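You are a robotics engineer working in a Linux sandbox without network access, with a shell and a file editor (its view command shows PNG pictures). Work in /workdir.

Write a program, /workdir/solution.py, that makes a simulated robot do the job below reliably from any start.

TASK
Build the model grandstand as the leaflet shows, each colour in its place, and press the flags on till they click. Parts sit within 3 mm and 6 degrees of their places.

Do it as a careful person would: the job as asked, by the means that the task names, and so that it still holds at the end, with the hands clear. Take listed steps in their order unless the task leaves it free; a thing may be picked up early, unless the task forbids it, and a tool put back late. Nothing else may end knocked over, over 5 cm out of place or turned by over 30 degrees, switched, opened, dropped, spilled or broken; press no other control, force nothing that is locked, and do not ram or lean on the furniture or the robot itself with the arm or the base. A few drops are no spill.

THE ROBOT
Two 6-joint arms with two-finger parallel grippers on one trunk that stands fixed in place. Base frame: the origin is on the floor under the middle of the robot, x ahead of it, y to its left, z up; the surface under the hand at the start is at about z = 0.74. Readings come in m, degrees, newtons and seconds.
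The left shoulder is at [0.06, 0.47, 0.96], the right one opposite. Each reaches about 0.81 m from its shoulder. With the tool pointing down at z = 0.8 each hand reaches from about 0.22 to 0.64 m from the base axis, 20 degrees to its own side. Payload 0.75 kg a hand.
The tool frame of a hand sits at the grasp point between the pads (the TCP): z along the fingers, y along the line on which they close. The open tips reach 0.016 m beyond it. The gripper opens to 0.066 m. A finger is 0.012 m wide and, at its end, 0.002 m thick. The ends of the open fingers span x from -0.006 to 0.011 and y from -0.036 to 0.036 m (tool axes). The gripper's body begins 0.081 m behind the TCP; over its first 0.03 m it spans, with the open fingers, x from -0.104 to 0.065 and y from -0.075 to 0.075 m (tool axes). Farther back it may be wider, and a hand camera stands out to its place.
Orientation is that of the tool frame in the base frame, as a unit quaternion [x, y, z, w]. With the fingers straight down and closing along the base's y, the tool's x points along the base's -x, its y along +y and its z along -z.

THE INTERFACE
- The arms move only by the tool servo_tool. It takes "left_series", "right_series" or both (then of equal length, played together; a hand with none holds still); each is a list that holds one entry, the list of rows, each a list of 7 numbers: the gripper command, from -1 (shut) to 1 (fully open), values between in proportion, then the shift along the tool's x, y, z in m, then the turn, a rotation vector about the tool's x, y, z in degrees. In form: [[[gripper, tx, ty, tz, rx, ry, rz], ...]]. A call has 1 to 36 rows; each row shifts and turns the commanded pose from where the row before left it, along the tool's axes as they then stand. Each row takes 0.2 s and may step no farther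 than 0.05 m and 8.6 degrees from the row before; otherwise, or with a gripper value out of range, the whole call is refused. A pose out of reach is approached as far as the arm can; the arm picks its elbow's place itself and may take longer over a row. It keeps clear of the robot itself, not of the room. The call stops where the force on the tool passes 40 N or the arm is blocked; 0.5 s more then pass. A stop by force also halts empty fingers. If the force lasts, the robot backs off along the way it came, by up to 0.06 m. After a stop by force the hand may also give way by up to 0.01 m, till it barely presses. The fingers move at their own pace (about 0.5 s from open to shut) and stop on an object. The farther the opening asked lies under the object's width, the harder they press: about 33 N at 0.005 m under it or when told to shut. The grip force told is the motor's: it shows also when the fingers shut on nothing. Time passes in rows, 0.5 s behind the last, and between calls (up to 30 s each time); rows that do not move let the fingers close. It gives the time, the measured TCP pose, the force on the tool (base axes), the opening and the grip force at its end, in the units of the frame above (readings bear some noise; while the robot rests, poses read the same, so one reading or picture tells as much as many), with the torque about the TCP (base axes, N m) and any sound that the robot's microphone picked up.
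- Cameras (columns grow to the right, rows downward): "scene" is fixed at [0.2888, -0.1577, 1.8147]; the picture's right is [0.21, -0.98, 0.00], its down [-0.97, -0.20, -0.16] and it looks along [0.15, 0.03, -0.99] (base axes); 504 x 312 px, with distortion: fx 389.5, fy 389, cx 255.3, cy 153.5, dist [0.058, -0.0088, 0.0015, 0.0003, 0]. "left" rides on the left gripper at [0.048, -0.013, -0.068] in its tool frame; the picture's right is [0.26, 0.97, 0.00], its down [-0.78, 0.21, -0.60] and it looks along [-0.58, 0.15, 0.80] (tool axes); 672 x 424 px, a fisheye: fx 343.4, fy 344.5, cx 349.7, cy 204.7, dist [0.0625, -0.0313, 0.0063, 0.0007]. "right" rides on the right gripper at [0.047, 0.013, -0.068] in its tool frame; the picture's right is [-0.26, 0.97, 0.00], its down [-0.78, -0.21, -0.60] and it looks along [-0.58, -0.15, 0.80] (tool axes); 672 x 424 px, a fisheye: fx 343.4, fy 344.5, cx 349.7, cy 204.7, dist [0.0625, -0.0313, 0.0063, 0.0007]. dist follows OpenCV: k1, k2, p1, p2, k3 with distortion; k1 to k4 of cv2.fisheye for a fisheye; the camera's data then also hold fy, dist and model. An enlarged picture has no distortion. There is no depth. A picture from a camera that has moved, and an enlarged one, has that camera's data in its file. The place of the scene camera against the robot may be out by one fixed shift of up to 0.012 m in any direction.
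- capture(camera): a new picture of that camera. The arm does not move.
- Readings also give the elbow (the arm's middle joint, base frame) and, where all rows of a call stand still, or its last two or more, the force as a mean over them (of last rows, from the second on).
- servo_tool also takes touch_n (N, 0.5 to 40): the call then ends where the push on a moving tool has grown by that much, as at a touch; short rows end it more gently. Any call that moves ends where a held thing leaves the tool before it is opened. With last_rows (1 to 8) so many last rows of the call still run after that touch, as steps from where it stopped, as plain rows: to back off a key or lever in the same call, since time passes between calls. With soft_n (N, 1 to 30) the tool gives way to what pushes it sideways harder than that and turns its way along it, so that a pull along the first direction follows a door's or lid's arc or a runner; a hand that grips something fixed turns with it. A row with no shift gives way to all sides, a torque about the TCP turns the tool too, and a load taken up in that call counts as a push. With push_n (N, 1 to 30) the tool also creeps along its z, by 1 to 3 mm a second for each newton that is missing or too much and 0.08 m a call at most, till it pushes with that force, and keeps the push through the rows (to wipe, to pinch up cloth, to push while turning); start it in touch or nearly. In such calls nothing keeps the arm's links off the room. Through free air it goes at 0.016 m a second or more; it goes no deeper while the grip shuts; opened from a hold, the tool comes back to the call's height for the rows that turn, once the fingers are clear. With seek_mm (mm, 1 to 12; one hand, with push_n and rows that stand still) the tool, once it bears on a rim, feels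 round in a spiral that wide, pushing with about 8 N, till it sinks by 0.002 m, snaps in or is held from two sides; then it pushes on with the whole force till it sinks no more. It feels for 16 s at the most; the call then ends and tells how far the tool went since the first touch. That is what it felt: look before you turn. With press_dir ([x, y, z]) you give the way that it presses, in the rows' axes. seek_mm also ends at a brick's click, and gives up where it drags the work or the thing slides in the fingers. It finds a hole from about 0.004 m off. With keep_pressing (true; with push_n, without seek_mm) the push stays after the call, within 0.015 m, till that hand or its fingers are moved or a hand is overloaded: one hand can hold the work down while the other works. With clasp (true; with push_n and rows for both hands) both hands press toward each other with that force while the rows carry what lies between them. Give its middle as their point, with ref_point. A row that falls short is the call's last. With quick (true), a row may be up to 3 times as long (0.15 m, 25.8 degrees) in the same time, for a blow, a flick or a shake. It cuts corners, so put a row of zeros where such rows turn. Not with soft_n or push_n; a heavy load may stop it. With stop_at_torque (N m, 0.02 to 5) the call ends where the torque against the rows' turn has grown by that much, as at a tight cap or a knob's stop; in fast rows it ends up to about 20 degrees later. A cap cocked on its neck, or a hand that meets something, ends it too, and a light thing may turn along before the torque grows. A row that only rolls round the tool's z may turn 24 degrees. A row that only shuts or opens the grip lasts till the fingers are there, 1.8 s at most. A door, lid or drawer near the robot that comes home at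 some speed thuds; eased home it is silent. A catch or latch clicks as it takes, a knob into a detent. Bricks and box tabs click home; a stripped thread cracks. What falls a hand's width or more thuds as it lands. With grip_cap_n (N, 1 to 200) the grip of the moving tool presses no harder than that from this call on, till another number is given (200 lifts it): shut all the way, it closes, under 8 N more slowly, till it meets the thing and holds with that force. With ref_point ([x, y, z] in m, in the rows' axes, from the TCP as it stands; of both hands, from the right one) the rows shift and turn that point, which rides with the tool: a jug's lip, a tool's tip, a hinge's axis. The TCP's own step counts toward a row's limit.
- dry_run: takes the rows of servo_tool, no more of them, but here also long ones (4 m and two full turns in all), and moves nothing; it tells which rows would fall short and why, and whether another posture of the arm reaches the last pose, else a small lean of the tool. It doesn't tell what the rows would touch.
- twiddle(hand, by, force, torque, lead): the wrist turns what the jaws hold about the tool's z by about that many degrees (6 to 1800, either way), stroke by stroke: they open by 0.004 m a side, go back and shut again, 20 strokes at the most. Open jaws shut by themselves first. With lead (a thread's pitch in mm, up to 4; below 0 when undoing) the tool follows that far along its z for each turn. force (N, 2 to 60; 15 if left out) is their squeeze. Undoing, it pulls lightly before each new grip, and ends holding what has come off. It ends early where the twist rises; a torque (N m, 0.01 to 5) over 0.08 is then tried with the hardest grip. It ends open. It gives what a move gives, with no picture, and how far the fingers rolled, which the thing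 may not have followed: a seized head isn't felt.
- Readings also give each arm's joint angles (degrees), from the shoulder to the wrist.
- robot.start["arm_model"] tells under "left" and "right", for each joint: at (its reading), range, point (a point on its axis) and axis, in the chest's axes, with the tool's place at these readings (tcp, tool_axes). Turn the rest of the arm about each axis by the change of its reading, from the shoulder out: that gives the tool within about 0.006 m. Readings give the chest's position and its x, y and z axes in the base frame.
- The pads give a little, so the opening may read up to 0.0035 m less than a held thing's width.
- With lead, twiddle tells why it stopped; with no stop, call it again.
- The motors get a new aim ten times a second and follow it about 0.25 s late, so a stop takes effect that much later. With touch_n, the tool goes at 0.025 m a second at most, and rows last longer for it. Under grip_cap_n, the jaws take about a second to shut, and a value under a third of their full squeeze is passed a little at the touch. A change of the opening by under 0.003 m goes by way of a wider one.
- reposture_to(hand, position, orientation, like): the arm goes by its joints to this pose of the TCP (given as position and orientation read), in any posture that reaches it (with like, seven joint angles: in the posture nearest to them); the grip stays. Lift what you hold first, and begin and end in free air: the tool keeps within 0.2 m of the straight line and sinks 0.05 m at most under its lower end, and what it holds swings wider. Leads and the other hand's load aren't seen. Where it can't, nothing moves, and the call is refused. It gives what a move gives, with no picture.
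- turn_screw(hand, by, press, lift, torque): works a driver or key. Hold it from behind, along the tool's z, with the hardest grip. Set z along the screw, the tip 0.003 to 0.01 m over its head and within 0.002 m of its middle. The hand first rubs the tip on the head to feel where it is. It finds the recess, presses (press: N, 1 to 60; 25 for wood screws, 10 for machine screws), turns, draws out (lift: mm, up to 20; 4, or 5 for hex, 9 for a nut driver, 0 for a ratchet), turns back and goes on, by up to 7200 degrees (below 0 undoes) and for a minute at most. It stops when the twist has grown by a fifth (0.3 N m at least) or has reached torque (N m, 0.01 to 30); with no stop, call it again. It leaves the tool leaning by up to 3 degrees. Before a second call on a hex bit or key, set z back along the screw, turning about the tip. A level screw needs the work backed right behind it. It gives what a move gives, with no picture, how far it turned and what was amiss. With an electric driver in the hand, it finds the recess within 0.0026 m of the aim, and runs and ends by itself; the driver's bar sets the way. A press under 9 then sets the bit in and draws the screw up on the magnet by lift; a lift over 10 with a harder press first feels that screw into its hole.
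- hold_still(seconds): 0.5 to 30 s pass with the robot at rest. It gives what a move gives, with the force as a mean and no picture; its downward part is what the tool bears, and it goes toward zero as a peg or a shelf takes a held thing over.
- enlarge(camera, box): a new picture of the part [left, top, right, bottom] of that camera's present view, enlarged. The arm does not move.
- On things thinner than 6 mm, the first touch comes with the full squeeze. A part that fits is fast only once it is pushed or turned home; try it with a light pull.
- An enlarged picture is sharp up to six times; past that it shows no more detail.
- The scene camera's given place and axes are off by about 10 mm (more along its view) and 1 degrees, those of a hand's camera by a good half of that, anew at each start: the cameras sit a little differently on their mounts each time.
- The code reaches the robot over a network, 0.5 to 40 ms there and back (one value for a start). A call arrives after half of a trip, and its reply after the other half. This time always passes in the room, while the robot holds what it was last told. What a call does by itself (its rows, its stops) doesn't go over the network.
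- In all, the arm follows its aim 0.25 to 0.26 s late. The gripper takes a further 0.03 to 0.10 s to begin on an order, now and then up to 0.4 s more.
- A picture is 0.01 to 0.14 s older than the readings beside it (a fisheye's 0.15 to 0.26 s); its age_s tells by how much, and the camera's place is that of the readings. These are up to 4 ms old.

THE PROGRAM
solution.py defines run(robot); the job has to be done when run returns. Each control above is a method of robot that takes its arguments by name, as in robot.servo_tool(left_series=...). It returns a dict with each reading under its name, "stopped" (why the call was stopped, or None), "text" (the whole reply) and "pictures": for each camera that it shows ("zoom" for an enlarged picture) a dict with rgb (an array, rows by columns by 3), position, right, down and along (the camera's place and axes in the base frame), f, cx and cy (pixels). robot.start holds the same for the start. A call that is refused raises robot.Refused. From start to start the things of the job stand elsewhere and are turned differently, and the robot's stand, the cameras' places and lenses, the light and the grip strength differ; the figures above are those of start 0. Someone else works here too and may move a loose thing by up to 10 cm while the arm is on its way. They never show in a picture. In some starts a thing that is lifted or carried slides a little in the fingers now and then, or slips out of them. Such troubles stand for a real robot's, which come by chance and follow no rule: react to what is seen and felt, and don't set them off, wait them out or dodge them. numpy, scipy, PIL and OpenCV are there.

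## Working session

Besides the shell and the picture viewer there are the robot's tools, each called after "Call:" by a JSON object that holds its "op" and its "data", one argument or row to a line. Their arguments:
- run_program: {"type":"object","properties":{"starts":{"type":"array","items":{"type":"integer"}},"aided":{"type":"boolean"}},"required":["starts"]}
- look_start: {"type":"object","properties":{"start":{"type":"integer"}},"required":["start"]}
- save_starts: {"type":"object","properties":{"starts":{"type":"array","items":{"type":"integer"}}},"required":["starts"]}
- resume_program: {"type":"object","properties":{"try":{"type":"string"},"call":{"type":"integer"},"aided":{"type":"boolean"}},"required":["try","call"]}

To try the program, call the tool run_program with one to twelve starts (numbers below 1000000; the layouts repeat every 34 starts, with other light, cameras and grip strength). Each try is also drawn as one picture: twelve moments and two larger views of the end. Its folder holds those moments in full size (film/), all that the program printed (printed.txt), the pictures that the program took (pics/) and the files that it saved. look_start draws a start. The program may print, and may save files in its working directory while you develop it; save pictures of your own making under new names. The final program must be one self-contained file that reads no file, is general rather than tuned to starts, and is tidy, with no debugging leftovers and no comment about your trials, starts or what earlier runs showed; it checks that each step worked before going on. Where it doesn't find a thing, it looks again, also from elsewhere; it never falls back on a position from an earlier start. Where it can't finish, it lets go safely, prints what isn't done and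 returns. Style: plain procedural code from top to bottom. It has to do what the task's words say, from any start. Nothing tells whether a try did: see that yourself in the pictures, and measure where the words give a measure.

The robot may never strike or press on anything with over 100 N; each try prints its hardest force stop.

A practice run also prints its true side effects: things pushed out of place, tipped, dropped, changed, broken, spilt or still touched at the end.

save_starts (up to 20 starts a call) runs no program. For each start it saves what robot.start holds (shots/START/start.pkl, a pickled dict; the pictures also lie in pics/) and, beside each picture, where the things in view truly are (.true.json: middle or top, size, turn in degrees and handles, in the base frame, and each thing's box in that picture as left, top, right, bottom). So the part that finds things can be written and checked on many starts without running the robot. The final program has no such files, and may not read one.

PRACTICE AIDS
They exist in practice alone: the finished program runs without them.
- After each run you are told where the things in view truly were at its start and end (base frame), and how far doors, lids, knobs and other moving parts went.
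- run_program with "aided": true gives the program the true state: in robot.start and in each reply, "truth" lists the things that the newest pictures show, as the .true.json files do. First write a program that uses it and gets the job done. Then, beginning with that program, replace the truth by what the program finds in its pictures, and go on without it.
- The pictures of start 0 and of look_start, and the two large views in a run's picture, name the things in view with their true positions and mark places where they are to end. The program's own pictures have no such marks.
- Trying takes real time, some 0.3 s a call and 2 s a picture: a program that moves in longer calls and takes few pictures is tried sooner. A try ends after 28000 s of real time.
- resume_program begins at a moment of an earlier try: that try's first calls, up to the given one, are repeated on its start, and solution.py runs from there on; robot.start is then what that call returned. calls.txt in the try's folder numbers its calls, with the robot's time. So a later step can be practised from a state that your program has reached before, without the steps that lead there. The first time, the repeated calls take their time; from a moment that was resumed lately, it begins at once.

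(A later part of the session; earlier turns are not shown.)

```bash
cd /workdir; for s in 1 3; do sed -n '/STEP/,$p' runs/020_start$s/log.txt | grep -v 'fit\|drive\|fingers\|STEP' | cut -c1-150; done
```

```text
  50   75.3 PLAN left frame right 1.1 pad [13.  0. 37.] w 6.0 tilt 14 az 0 goal
  62   94.3 PLAN left frame right 0.5 pad [13.21  0.04 36.44] w 6.0 tilt 15 az 0 goal
  66  103.3    off left frame min [ 0.17 -0.03 26.22] max [ 0.2   0.27 26.47] tw [ 0.19  0.12 26.34 -0.1  -0.18  0.22]
  71  107.4    off left frame min [ 0.14 -0.45 10.65] max [ 0.18 -0.02 10.83] tw [ 0.16 -0.23 10.74 -0.01  0.13  0.31]
  74  109.2    off left frame min [0.92 0.74 6.75] max [0.95 1.04 7.07] tw [ 0.94  0.89  6.91  0.01 -0.24  0.23]
  77  111.0    off left frame min [-0.14 -0.3  10.63] max [-0.13 -0.16 10.67] tw [-0.13 -0.23 10.65 -0.12 -0.02 -0.1 ]
  80  112.8    off left frame min [0.5  0.48 6.33] max [0.51 0.58 6.39] tw [ 0.5   0.53  6.36 -0.01 -0.05  0.08]
  84  115.7    off left frame min [ 1.23 -0.3  11.08] max [ 1.24 -0.2  11.23] tw [ 1.23 -0.25 11.16  0.06 -0.11 -0.07]
  87  117.5    off left frame min [0.85 0.46 6.72] max [0.86 0.5  7.01] tw [ 0.85  0.48  6.86  0.3  -0.19 -0.03]
  91  120.4    off left frame min [-0.5  -0.73 12.12] max [-0.5  -0.64 12.35] tw [-0.5  -0.69 12.23 -0.01  0.17 -0.07]
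  94  122.2    off left frame min [ 0.27 -0.39  5.72] max [ 0.28 -0.29  5.92] tw [ 0.27 -0.34  5.82  0.07 -0.14 -0.07]
  97  123.9    off left frame min [-0.2  -0.37 -0.94] max [-0.19 -0.15 -0.73] tw [-0.2  -0.26 -0.83 -0.33  0.13 -0.16]
 101  127.3    off left frame min [-0.09  0.01 -3.97] max [-0.09  0.02 -3.96] tw [-0.09  0.02 -3.97 -0.01 -0.01 -0.01]
 101  127.3 TROUBLE RuntimeError: the left frame doesn't sit right
 101  127.3 PLAN middle frame right 0.4 pad [ 0.  0. 37.] w 6.0 tilt 0 az -155 goal
 112  146.9 PLAN middle frame right 0.1 pad [-0.26  0.01 36.33] w 6.0 tilt 0 az -129 goal
 116  155.8    off middle frame min [-0.12 -0.38 24.42] max [-0.1  -0.16 24.45] tw [-0.11 -0.27 24.44  0.    0.03  0.16]
 124  163.2    off middle frame min [-0.87 -0.2  12.35] max [-0.85 -0.02 12.47] tw [-0.86 -0.11 12.41 -0.09  0.08  0.13]
 127  165.0    off middle frame min [0.78 0.57 6.5 ] max [0.8  0.83 6.85] tw [ 0.79  0.7   6.67  0.01 -0.26  0.19]
 135  172.4    off middle frame min [-0.47 -0.77 12.25] max [-0.45 -0.51 12.38] tw [-0.46 -0.64 12.32 -0.11  0.09  0.19]
 139  174.9    off middle frame min [ 0.39 -0.13 12.21] max [ 0.41  0.07 12.34] tw [ 0.4  -0.03 12.27 -0.02 -0.1   0.15]
 142  176.7    off middle frame min [0.85 0.72 6.7 ] max [0.86 0.91 6.95] tw [ 0.85  0.81  6.83  0.04 -0.18  0.14]
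 149  182.9    off middle frame min [ 0.08  0.06 10.38] max [ 0.1   0.27 10.6 ] tw [ 0.09  0.16 10.49  0.19 -0.15  0.15]
 152  184.7    off middle frame min [-0.24 -0.36  4.07] max [-0.24 -0.36  4.26] tw [-0.24 -0.36  4.16 -0.05 -0.14  0.  ]
 155  186.3    off middle frame min [0.33 0.32 0.31] max [0.34 0.36 0.39] tw [ 0.34  0.34  0.35 -0.12 -0.05 -0.03]
 159  189.6    off middle frame min [-0.21  0.02 -3.97] max [-0.21  0.07 -3.9 ] tw [-0.21  0.05 -3.94 -0.05 -0.05 -0.04]
 159  189.6 TROUBLE RuntimeError: the middle frame doesn't sit right
 159  189.6 PLAN right frame right 2.0 pad [21.  0. 49.] w 6.0 tilt 0 az -158 goal
 169  206.9 PLAN right frame right 0.0 pad [20.64  0.02 48.59] w 6.0 tilt 0 az -178 goal
 173  216.6    off right frame min [-1.4  -0.06 25.04] max [-1.39  0.09 25.18] tw [-1.39  0.01 25.11  0.02 -0.1   0.11]
 180  222.9    off right frame min [ 0.08 -0.21 12.36] max [ 0.1  -0.   12.38] tw [ 0.09 -0.11 12.37 -0.01  0.02 -0.15]
 183  224.7    off right frame min [0.42 0.35 6.33] max [0.43 0.45 6.4 ] tw [0.43 0.4  6.36 0.01 0.05 0.07]
 189  229.8    off right frame min [ 0.28  0.08 12.29] max [ 0.29  0.17 12.42] tw [ 0.29  0.13 12.36  0.13 -0.08  0.07]
 192  231.6    off right frame min [0.2  0.04 4.18] max [0.21 0.17 4.31] tw [ 0.21  0.1   4.24  0.17 -0.08  0.1 ]
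 195  233.2    off right frame min [ 0.34  0.04 -1.69] max [ 0.34  0.1  -1.65] tw [ 0.34  0.07 -1.67  0.11 -0.02  0.04]
 199  236.3    off right frame min [-0.06 -0.06 -4.09] max [-0.05  0.06 -3.93] tw [-0.05 -0.   -4.01  0.02 -0.12  0.09]
 199  236.3 TROUBLE RuntimeError: the right frame doesn't sit right
 199  236.3 PLAN wall right 0.3 pad [ 0.  0. 92.] w 4.0 tilt 14 az 90 goal
 211  258.6 PLAN wall right 0.2 pad [-0.01  0.57 91.61] w 4.0 tilt 15 az 91 goal
 215  270.8    off wall min [-2.11 -2.16 28.11] max [-1.43 -2.07 33.41] tw [-1.77 -2.12 30.76 -1.55  0.56  0.19]
 222  277.3    off wall min [-0.42  0.06 18.16] max [-0.28  0.06 18.55] tw [-0.35  0.06 18.36 -0.11  0.04  0.04]
 225  279.2    off wall min [ 0.18  0.79 11.89] max [ 0.33  0.79 12.46] tw [ 0.26  0.79 12.17  0.17  0.11 -0.04]
 230  283.2    off wall min [-0.18 -0.02 17.74] max [ 0.07 -0.01 17.98] tw [-0.05 -0.02 17.86  0.07  0.02 -0.07]
 233  285.1    off wall min [ 1.52  1.15 13.26] max [ 1.55  1.15 13.71] tw [ 1.54  1.15 13.48 -0.12 -0.39  0.01]
 241  292.3    off wall min [ 1.14  2.19 18.69] max [ 1.15  2.19 19.25] tw [ 1.15  2.19 18.97  0.16 -0.19  0.01]
 244  293.7    off wall min [-0.71  0.64 16.98] max [-0.61  0.64 17.12] tw [-0.66  0.64 17.05 -0.04  0.07  0.03]
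 247  295.5    off wall min [ 0.21  0.89 12.34] max [ 0.74  0.9  12.64] tw [ 0.47  0.89 12.49  0.09 -0.13 -0.16]
 255  302.9    off wall min [-0.18 -0.01 17.4 ] max [-0.15 -0.01 17.71] tw [-0.16 -0.01 17.55 -0.09 -0.11  0.01]
 258  304.7    off wall min [ 0.26  2.21 12.37] max [ 0.94  2.23 13.46] tw [ 0.6   2.22 12.92  0.32 -0.11 -0.2 ]
 264  309.8    off wall min [ 2.19  0.34 17.94] max [ 2.29  0.34 18.27] tw [ 2.24  0.34 18.11  0.09 -0.12  0.03]
 267  311.6    off wall min [ 1.27  1.26 13.41] max [ 2.13  1.28 13.73] tw [ 1.7   1.27 13.57 -0.09 -0.35  0.25]
 268  313.4 TROUBLE RuntimeError: the wall doesn't go in
 268  313.4 PLAN wall right 0.2 pad [-0.01  0.03 91.92] w 4.0 tilt 15 az 91 goal
 273  325.2    off wall min [ 2.03  0.56 32.65] max [ 2.47  0.57 34.21] tw [ 2.25  0.56 33.43  0.46 -0.21 -0.13]
 278  329.5    off wall min [-0.33 -0.43 18.13] max [-0.11 -0.42 18.24] tw [-0.22 -0.43 18.19 -0.03  0.14  0.06]
 281  331.3    off wall min [ 1.49  1.24 13.78] max [ 1.88  1.25 13.82] tw [ 1.69  1.24 13.8   0.01 -0.22 -0.11]
 284  332.9    off wall min [-0.37  0.28 19.84] max [-0.34  0.28 20.14] tw [-0.35  0.28 19.99  0.08 -0.14 -0.01]
 287  334.9    off wall min [ 0.3   0.41 12.37] max [ 0.45  0.41 12.73] tw [ 0.37  0.41 12.55  0.1   0.14 -0.04]
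 290  336.7    off wall min [-0.59 -0.79 16.55] max [-0.2  -0.78 16.71] tw [-0.39 -0.78 16.63 -0.05  0.16 -0.11]
 293  338.4    off wall min [ 0.67  0.9  13.07] max [ 0.7   0.9  13.35] tw [ 0.69  0.9  13.21  0.08  0.05  0.01]
 301  345.8    off wall min [ 0.55  0.18 17.91] max [ 0.87  0.19 18.31] tw [ 0.71  0.18 18.11  0.1  -0.7   0.09]
 305  348.4    off wall min [-0.64 -0.34 18.15] max [-0.58 -0.34 18.3 ] tw [-0.61 -0.34 18.23 -0.04  0.14 -0.02]
 308  350.2    off wall min [ 1.   1.2 13.6] max [ 1.67  1.22 13.89] tw [ 1.33  1.21 13.75  0.09 -0.12 -0.2 ]
 316  357.4    off wall min [ 0.25  2.24 18.44] max [ 1.09  2.26 18.9 ] tw [ 0.67  2.25 18.67  0.13 -0.4   0.25]
 319  358.8    off wall min [ 0.24  1.68 18.58] max [ 0.49  1.68 18.91] tw [ 0.37  1.68 18.75  0.09 -0.17  0.07]
 322  360.5    off wall min [ 1.4   2.96 13.8 ] max [ 1.51  2.96 13.9 ] tw [ 1.46  2.96 13.85  0.02 -0.28  0.03]
 323  362.3 TROUBLE RuntimeError: the wall doesn't go in
 323  362.3 PLAN wall right 0.2 pad [-0.11  0.5  91.61] w 4.0 tilt 16 az 91 goal
 328  374.0    off wall min [ 1.41  1.66 33.87] max [ 1.51  1.67 35.33] tw [ 1.46  1.66 34.6   0.42 -0.62 -0.03]
 334  379.4    off wall min [-0.32  0.27 17.22] max [-0.3   0.27 17.62] tw [-0.31  0.27 17.42  0.12  0.17  0.01]
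 337  381.2    off wall min [ 1.18  0.94 13.77] max [ 2.14  0.97 13.79] tw [ 1.66  0.96 13.78  0.    0.11 -0.28]
 343  386.1    off wall min [-0.49 -0.08 17.65] max [-0.01 -0.07 17.8 ] tw [-0.25 -0.07 17.72  0.04 -0.04 -0.14]
 346  387.9    off wall min [ 0.86  1.81 13.54] max [ 2.03  1.84 13.7 ] tw [ 1.44  1.83 13.62 -0.05 -0.01 -0.35]
 354  395.1    off wall min [-0.27 -0.33 18.38] max [ 0.17 -0.32 18.88] tw [-0.05 -0.33 18.63 -0.15 -0.04  0.13]
 357  396.9    off wall min [ 0.35  0.89 12.54] max [ 0.42  0.89 13.02] tw [ 0.38  0.89 12.78  0.14 -0.29 -0.02]
 364  403.1    off wall min [ 0.57  1.84 19.42] max [ 0.97  1.84 19.65] tw [ 0.77  1.84 19.53 -0.07  0.01  0.12]
 367  405.1    off wall min [ 2.04  3.35 13.33] max [ 2.61  3.36 13.61] tw [ 2.32  3.35 13.47 -0.07 -0.36  0.17]
 375  412.5    off wall min [-0.43 -0.05 17.7 ] max [ 0.15 -0.04 17.9 ] tw [-0.14 -0.04 17.8  -0.06 -0.04  0.17]
 378  414.3    off wall min [ 1.61  1.54 13.46] max [ 1.77  1.54 13.69] tw [ 1.69  1.54 13.57 -0.06 -0.43 -0.05]
 379  416.1 TROUBLE RuntimeError: the wall doesn't go in
 380  421.6 Traceback (most recent call last):
  File "solution.py", line 1862, in run
    globals().get('experiment', _run)(Spy(robot))
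    ~~~~~~~~~~~~~~~~~~~~~~~~~~~~~~~~~^^^^^^^^^^^^
  File "solution.py", line 1910, in experiment
    for a in world['arms']: go_home(world,a)
                            ~~~~~~~^^^^^^^^^
  File "solution.py", line 1583, in go_home
    travel(world, arm, home(arm))
    ~~~~~~^^^^^^^^^^^^^^^^^^^^^^^
  File "solution.py", line 1130, in travel
    need(way is not None, f"the {arm['name']} arm has no free way")
    ~~~~^^^^^^^^^^^^^^^^^^^^^^^^^^^^^^^^^^^^^^^^^^^^^^^^^^^^^^^^^^^
  File "solution.py", line 92, in need
    raise RuntimeError(trouble)
RuntimeError: the right arm has no free way

 380  421.6 cpu 43
  44   72.0 PLAN left frame right 2.2 pad [-5.   0.  40.5] w 6.0 tilt 15 az 0 goal
  55   93.3 PLAN left frame right 0.9 pad [-4.63 -0.01 40.99] w 6.0 tilt 15 az 0 goal
  59  102.5    off left frame min [ 0.86  0.58 28.65] max [ 0.88  0.88 28.72] tw [ 0.87  0.73 28.68 -0.08 -0.05 -0.22]
  67  110.2    off left frame min [-0.19 -1.67 13.77] max [-0.18 -1.51 13.89] tw [-0.18 -1.59 13.83 -0.07  0.08 -0.12]
  74  116.2    off left frame min [-0.   -1.08 10.8 ] max [ 0.   -1.01 10.86] tw [ 0.   -1.04 10.83 -0.23 -0.02  0.05]
  81  122.3    off left frame min [ 0.04  0.2  11.16] max [ 0.07  0.53 11.36] tw [ 0.05  0.37 11.26  0.09 -0.13  0.24]
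  84  124.2    off left frame min [-0.07 -0.32  5.06] max [-0.05 -0.11  5.32] tw [-0.06 -0.22  5.19 -0.09 -0.18 -0.15]
  87  126.0    off left frame min [0.35 0.34 1.15] max [0.36 0.46 1.41] tw [ 0.36  0.4   1.28  0.08 -0.19 -0.08]
  90  127.6    off left frame min [ 0.34  0.29 -0.8 ] max [ 0.35  0.44 -0.55] tw [ 0.35  0.37 -0.67 -0.04 -0.18 -0.11]
  94  130.6    off left frame min [-0.26 -0.03 -3.97] max [-0.25  0.1  -3.9 ] tw [-0.26  0.04 -3.94 -0.21  0.03 -0.09]
  94  130.6 TROUBLE RuntimeError: the left frame doesn't sit right
  94  130.6 PLAN middle frame right 0.7 pad [-5.  0. 37.] w 6.0 tilt 0 az -5 goal
 105  153.4 PLAN middle frame right 0.3 pad [-5.31  0.04 36.92] w 6.0 tilt 0 az -95 goal
 109  161.9    off middle frame min [-1.08  1.39 26.34] max [-1.05  1.79 26.48] tw [-1.07  1.59 26.41  0.04  0.1   0.29]
 114  166.1    off middle frame min [-0.28 -0.5  10.58] max [-0.27 -0.45 10.79] tw [-0.27 -0.47 10.69 -0.03  0.16  0.04]
 117  167.9    off middle frame min [0.32 0.29 5.43] max [0.32 0.35 5.47] tw [ 0.32  0.32  5.45 -0.15  0.02  0.04]
 120  169.7    off middle frame min [0.31 0.32 0.08] max [0.31 0.38 0.16] tw [ 0.31  0.35  0.12 -0.03  0.06  0.05]
 124  173.1    off middle frame min [ 0.33  0.19 -3.98] max [ 0.34  0.28 -3.88] tw [ 0.33  0.23 -3.93  0.05 -0.07  0.07]
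 124  173.1 TROUBLE RuntimeError: the middle frame doesn't sit right
 124  173.1 PLAN right frame right 2.1 pad [21.  0. 49.] w 6.0 tilt 0 az -7 goal
 134  190.3 PLAN right frame right 0.1 pad [20.71 -0.12 48.7 ] w 6.0 tilt 0 az -164 goal
 138  200.8    off right frame min [-1.1   1.23 24.49] max [-1.08  1.45 24.89] tw [-1.09  1.34 24.69 -0.86 -0.23 -0.17]
 142  204.0    off right frame min [-0.45 -0.3  11.37] max [-0.44 -0.18 11.69] tw [-0.44 -0.24 11.53 -0.21  0.22 -0.09]
 145  205.8    off right frame min [0.53 0.2  6.21] max [0.54 0.31 6.5 ] tw [ 0.54  0.25  6.35 -0.18 -0.21  0.08]
 150  209.9    off right frame min [-0.49  0.5  11.96] max [-0.47  0.68 12.28] tw [-0.48  0.59 12.12  0.15  0.22  0.13]
 153  211.7    off right frame min [0.91 1.48 7.88] max [0.92 1.64 8.03] tw [ 0.92  1.56  7.95  0.33 -0.09  0.12]
 161  219.0    off right frame min [-0.5  -1.13 10.84] max [-0.49 -1.08 11.27] tw [-0.5  -1.1  11.06 -0.25  0.3  -0.03]
 168  224.9    off right frame min [ 0.34 -0.36 11.32] max [ 0.35 -0.2  11.4 ] tw [ 0.35 -0.28 11.36  0.01 -0.06  0.12]
 171  226.7    off right frame min [0.97 0.5  6.67] max [0.99 0.78 7.11] tw [ 0.98  0.64  6.89 -0.02 -0.32  0.2 ]
 179  234.2    off right frame min [ 1.85 -0.52 12.14] max [ 1.86 -0.42 12.21] tw [ 1.86 -0.47 12.18 -0.01 -0.05  0.07]
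 182  236.0    off right frame min [2.64 0.84 7.32] max [2.66 0.97 8.06] tw [ 2.65  0.91  7.69  0.26 -0.53 -0.1 ]
 188  241.2    off right frame min [-1.64 -0.15 11.7 ] max [-1.62  0.11 11.87] tw [-1.63 -0.02 11.79  0.1  -0.11 -0.19]
 191  243.0    off right frame min [-0.35  0.17  6.16] max [-0.33  0.38  6.68] tw [-0.34  0.27  6.42  0.25 -0.36  0.15]
 192  244.8 TROUBLE RuntimeError: the right frame doesn't go in
 192  244.8 PLAN right frame right 0.1 pad [20.54  0.01 48.73] w 6.0 tilt 0 az 58 goal
 197  259.6    off right frame min [ 0.22  0.06 26.75] max [ 0.23  0.13 26.9 ] tw [ 0.23  0.09 26.82  0.28 -0.09  0.05]
 201  262.8    off right frame min [-0.55 -0.19 11.97] max [-0.54 -0.13 12.21] tw [-0.55 -0.16 12.09  0.08  0.18  0.05]
 204  264.6    off right frame min [0.65 0.14 6.17] max [0.67 0.44 6.68] tw [ 0.66  0.29  6.43 -0.15 -0.36  0.22]
 207  266.5    off right frame min [-0.07 -0.19 10.36] max [-0.06  0.   10.87] tw [-0.06 -0.1  10.62 -0.09  0.37 -0.14]
 210  268.3    off right frame min [0.82 0.34 6.62] max [0.83 0.56 6.82] tw [ 0.82  0.45  6.72 -0.42 -0.11  0.16]
 213  270.1    off right frame min [-0.31 -0.18 11.48] max [-0.29  0.09 11.54] tw [-0.3  -0.05 11.51 -0.02  0.04 -0.2 ]
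 216  271.9    off right frame min [0.21 0.02 4.42] max [0.22 0.14 4.57] tw [ 0.22  0.08  4.5   0.06 -0.1   0.09]
 219  273.8    off right frame min [ 0.38  0.06 -2.27] max [ 0.39  0.21 -2.25] tw [ 0.38  0.13 -2.26  0.14  0.01  0.11]
 223  277.0    off right frame min [-0.1  -0.09 -4.09] max [-0.09  0.05 -3.87] tw [-0.09 -0.02 -3.98  0.03 -0.17  0.1 ]
 223  277.0 TROUBLE RuntimeError: the right frame doesn't sit right
 223  277.0 PLAN wall right 0.5 pad [ 0.  0. 92.] w 4.0 tilt 14 az 90 goal
 234  298.8 PLAN wall right 0.4 pad [ 0.03 -0.21 91.19] w 4.0 tilt 15 az 90 goal
 238  311.5    off wall min [-1.53 -1.82 30.49] max [-1.2  -1.78 33.84] tw [-1.36 -1.8  32.17 -0.99 -0.06  0.1 ]
 243  315.9    off wall min [-0.31 -0.24 18.55] max [ 0.08 -0.23 18.57] tw [-0.12 -0.23 18.56 -0.   -0.06  0.12]
 246  317.8    off wall min [ 1.45  1.11 13.59] max [ 1.91  1.12 13.61] tw [ 1.68  1.12 13.6  -0.01 -0.04 -0.13]
 253  323.9    off wall min [ 0.03  0.15 17.14] max [ 0.41  0.16 17.34] tw [ 0.22  0.16 17.24  0.06 -0.17 -0.11]
 256  325.7    off wall min [ 0.29  0.97 12.38] max [ 0.64  0.98 13.26] tw [ 0.46  0.97 12.82  0.26  0.29 -0.1 ]
 264  333.2    off wall min [-0.57 -1.11 17.37] max [ 0.04 -1.1  17.92] tw [-0.26 -1.11 17.65 -0.16 -0.29  0.18]
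 271  339.3    off wall min [ 1.28  0.46 19.11] max [ 1.48  0.46 19.45] tw [ 1.38  0.46 19.28  0.09 -0.22 -0.06]
 278  345.3    off wall min [ 1.13  0.39 18.47] max [ 1.46  0.39 18.82] tw [ 1.29  0.39 18.65  0.1  -0.27 -0.1 ]
 281  347.1    off wall min [ 1.38  0.29 13.46] max [ 2.5   0.31 13.57] tw [ 1.94  0.3  13.51 -0.03  0.01 -0.33]
 289  354.5    off wall min [-2.05 -0.2  17.61] max [-1.68 -0.19 17.82] tw [-1.87 -0.2  17.71 -0.06  0.09 -0.11]
 292  356.4    off wall min [ 0.02  0.56 12.11] max [ 0.48  0.57 12.65] tw [ 0.25  0.56 12.38  0.15 -0.43 -0.14]
 299  362.7    off wall min [ 1.78 -1.5  18.07] max [ 2.45 -1.48 18.15] tw [ 2.11 -1.49 18.11  0.02 -0.09 -0.2 ]
 304  366.4    off wall min [ 1.19 -2.2  16.75] max [ 1.65 -2.19 16.77] tw [ 1.42 -2.2  16.76 -0.   -0.08 -0.14]
 307  368.2    off wall min [ 2.2  -1.52 13.58] max [ 3.35 -1.49 13.64] tw [ 2.78 -1.51 13.61 -0.02  0.12 -0.34]
 308  370.1 TROUBLE RuntimeError: the wall doesn't go in
 308  370.1 PLAN wall right 0.3 pad [ 0.01 -0.28 91.56] w 4.0 tilt 15 az 88 goal
 313  384.4    off wall min [ 1.22 -1.47 29.63] max [ 1.5  -1.46 29.73] tw [ 1.36 -1.46 29.68  0.02 -0.26 -0.08]
 321  392.0    off wall min [-0.75  0.09 17.15] max [-0.53  0.09 17.22] tw [-0.64  0.09 17.18  0.02  0.2  -0.07]
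 324  393.9    off wall min [-0.18 -0.58 10.66] max [ 0.02 -0.57 11.25] tw [-0.08 -0.57 10.96  0.17  0.3   0.06]
 327  396.1    off wall min [0.13 0.14 1.7 ] max [0.25 0.14 1.91] tw [ 0.19  0.14  1.81 -0.06 -0.04  0.04]
 330  397.7    off wall min [-0.04  0.03  1.47] max [0.06 0.04 1.87] tw [ 0.01  0.03  1.67 -0.11  0.62  0.03]
 333  399.6    off wall min [-0.1  -0.28  1.49] max [ 0.09 -0.28  2.11] tw [-0.   -0.28  1.8  -0.18 -0.16  0.06]
 337  402.6    off wall min [-0.32 -0.73  1.38] max [ 0.03 -0.72  1.7 ] tw [-0.15 -0.72  1.54 -0.1  -0.    0.1 ]
 337  402.6 PLAN green board right 0.4 pad [ 0.   0.  27.5] w 4.0 tilt 0 az -7 goal
 348  426.6 PLAN green board right 0.2 pad [-0.04  0.57 27.3 ] w 4.0 tilt 0 az -16 goal
 352  434.9    off green board min [-1.1  -0.36 46.82] max [-1.05 -0.35 48.28] tw [-1.07 -0.36 47.55  0.9   0.16 -0.03]
 360  443.4    off green board min [-0.7   0.35 11.34] max [-0.55  0.35 11.44] tw [-0.62  0.35 11.39  0.07 -0.04  0.1 ]
 363  445.2    off green board min [0.32 0.18 5.63] max [0.48 0.18 5.72] tw [ 0.4   0.18  5.67  0.01 -1.08  0.1 ]
 366  447.1    off green board min [-0.2  -0.28 -0.25] max [-0.16 -0.28 -0.09] tw [-0.18 -0.28 -0.17 -0.09  0.3   0.02]
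 370  450.0    off green board min [-0.19 -0.19 -4.  ] max [-0.13 -0.19 -3.99] tw [-0.16 -0.19 -4.    0.    0.05 -0.04]
 370  450.0 TROUBLE RuntimeError: the green board doesn't sit right
 370  450.0 PLAN front right post right 0.5 pad [ 0.    0.   98.33] w 10.0 tilt 0 az -8 goal
 381  470.9 PLAN front right post right 0.0 pad [-0.01 -0.56 98.  ] w 10.0 tilt 0 az 125 goal
 386  488.7    off front right post min [-0.59 -1.18 50.47] max [-0.5  -1.09 50.65] tw [ 0.54  1.14 50.56  0.68  0.33  0.5 ]
 391  493.7    off front right post min [ 0.36  0.64 17.26] max [ 0.38  0.65 17.34] tw [-0.37 -0.65 17.3  -0.32 -0.13 -0.07]
 394  495.5    off front right post min [ 0.29  0.07 10.46] max [ 0.3   0.08 10.54] tw [-0.29 -0.07 10.5   0.24 -0.22  0.06]
 397  497.7    off front right post min [0.26 0.06 1.89] max [0.27 0.08 2.06] tw [-0.26 -0.07  1.97  0.53 -0.44 -0.07]
 400  499.3    off front right post min [0.33 0.08 2.01] max [0.34 0.09 2.09] tw [-0.33 -0.08  2.05  0.39 -0.06 -0.05]
 403  501.1    off front right post min [ 0.31 -0.11  1.73] max [ 0.34 -0.08  2.14] tw [-0.32  0.09  1.93  1.7  -0.6   0.14]
 407  504.3    off front right post min [ 0.23 -0.11  2.49] max [ 0.25 -0.09  2.54] tw [-0.24  0.1   2.52  0.11  0.2   0.13]
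 407  504.3 TROUBLE RuntimeError: the front right post doesn't sit right
 409  515.6 cpu 45
```

```bash
cd /workdir && ls -la . src dev && wc -l src/*.py dev/*.py && cat mk.sh
```

```text
.:
total 140
drwxr-xr-x  9 agent agent  4096 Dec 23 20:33 .
drwxr-xr-x 22 root  root   4096 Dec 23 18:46 ..
drwxr-xr-x  2 agent agent  4096 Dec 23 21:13 dev
-rwxr-xr-x  1 agent agent   291 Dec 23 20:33 mk.sh
-rw-r--r--  1 agent agent   695 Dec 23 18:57 mm.py
-rw-r--r--  1 agent agent   840 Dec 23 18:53 montage.py
drwxr-xr-x  4 agent agent  4096 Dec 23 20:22 old
drwxr-xr-x  2 agent agent  4096 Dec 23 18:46 pics
drwxr-xr-x 40 agent agent  4096 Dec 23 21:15 runs
drwxr-xr-x 22 agent agent  4096 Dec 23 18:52 shots
-rw-r--r--  1 agent agent 93852 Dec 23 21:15 solution.py
drwxr-xr-x  2 agent agent  4096 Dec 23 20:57 src
drwxr-xr-x  3 agent agent  4096 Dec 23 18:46 start0

dev:
total 120
drwxr-xr-x 2 agent agent 4096 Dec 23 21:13 .
drwxr-xr-x 9 agent agent 4096 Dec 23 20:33 ..
-rw-r--r-- 1 agent agent  632 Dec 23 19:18 basem.py
-rw-r--r-- 1 agent agent 2583 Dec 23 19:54 cols.py
-rw-r--r-- 1 agent agent  738 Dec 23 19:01 e1.py
-rw-r--r-- 1 agent agent 1147 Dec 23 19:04 e2.py
-rw-r--r-- 1 agent agent 1994 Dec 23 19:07 e3.py
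-rw-r--r-- 1 agent agent  798 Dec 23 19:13 e4.py
-rw-r--r-- 1 agent agent 2206 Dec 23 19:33 e5.py
-rw-r--r-- 1 agent agent 2853 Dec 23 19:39 e6.py
-rw-r--r-- 1 agent agent 1549 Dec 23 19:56 e7.py
-rw-r--r-- 1 agent agent 1526 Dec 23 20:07 e8.py
-rw-r--r-- 1 agent agent  311 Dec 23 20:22 env.py
-rw-r--r-- 1 agent agent  639 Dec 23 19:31 fing2.py
-rw-r--r-- 1 agent agent  661 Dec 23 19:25 fingm.py
-rw-r--r-- 1 agent agent 1174 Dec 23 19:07 kin0.py
-rw-r--r-- 1 agent agent 2004 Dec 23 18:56 lib0.py
-rw-r--r-- 1 agent agent 3782 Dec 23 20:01 partm.py
-rw-r--r-- 1 agent agent 1205 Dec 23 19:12 plot.py
-rw-r--r-- 1 agent agent  520 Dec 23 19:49 pp.py
-rw-r--r-- 1 agent agent 4720 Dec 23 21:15 tools.py
-rw-r--r-- 1 agent agent 1032 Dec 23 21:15 v.py
-rw-r--r-- 1 agent agent  351 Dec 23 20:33 x1.py
-rw-r--r-- 1 agent agent  599 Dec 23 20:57 x2.py
-rw-r--r-- 1 agent agent 1124 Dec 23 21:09 x3.py
-rw-r--r-- 1 agent agent 4338 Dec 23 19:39 x_move.py
-rw-r--r-- 1 agent agent 5770 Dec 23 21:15 z_log.py

src:
total 116
drwxr-xr-x 2 agent agent  4096 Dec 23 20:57 .
drwxr-xr-x 9 agent agent  4096 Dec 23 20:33 ..
-rw-r--r-- 1 agent agent  9592 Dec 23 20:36 a_geom.py
-rw-r--r-- 1 agent agent  8426 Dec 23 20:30 b_fit.py
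-rw-r--r-- 1 agent agent  4727 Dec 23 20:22 c_arm.py
-rw-r--r-- 1 agent agent  9880 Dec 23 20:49 d_parts.py
-rw-r--r-- 1 agent agent 11517 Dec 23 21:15 e_world.py
-rw-r--r-- 1 agent agent  6233 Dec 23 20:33 f_room.py
-rw-r--r-- 1 agent agent  3496 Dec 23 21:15 g_move.py
-rw-r--r-- 1 agent agent 13812 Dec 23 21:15 h_find.py
-rw-r--r-- 1 agent agent 10093 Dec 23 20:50 i_plan.py
-rw-r--r-- 1 agent agent  9707 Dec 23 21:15 j_job.py
   258 src/a_geom.py
   158 src/b_fit.py
    99 src/c_arm.py
   170 src/d_parts.py
   246 src/e_world.py
   116 src/f_room.py
    84 src/g_move.py
   234 src/h_find.py
   182 src/i_plan.py
   216 src/j_job.py
    12 dev/basem.py
    36 dev/cols.py
    21 dev/e1.py
    28 dev/e2.py
    35 dev/e3.py
    17 dev/e4.py
    35 dev/e5.py
    34 dev/e6.py
    24 dev/e7.py
    24 dev/e8.py
     5 dev/env.py
    12 dev/fing2.py
    14 dev/fingm.py
    26 dev/kin0.py
    44 dev/lib0.py
    52 dev/partm.py
    20 dev/plot.py
     9 dev/pp.py
    77 dev/tools.py
    17 dev/v.py
     7 dev/x1.py
    16 dev/x2.py
    19 dev/x3.py
    71 dev/x_move.py
   131 dev/z_log.py
  2549 total
#!/bin/sh
# mk.sh            -> final file;  mk.sh dev [experiment] -> with logging
cd /workdir
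if [ "$1" = dev ]; then cat src/*.py dev/z_log.py $2 > solution.py; else cat src/*.py > solution.py; fi
python -c "import ast;ast.parse(open('/workdir/solution.py').read())" && wc -l solution.py
```

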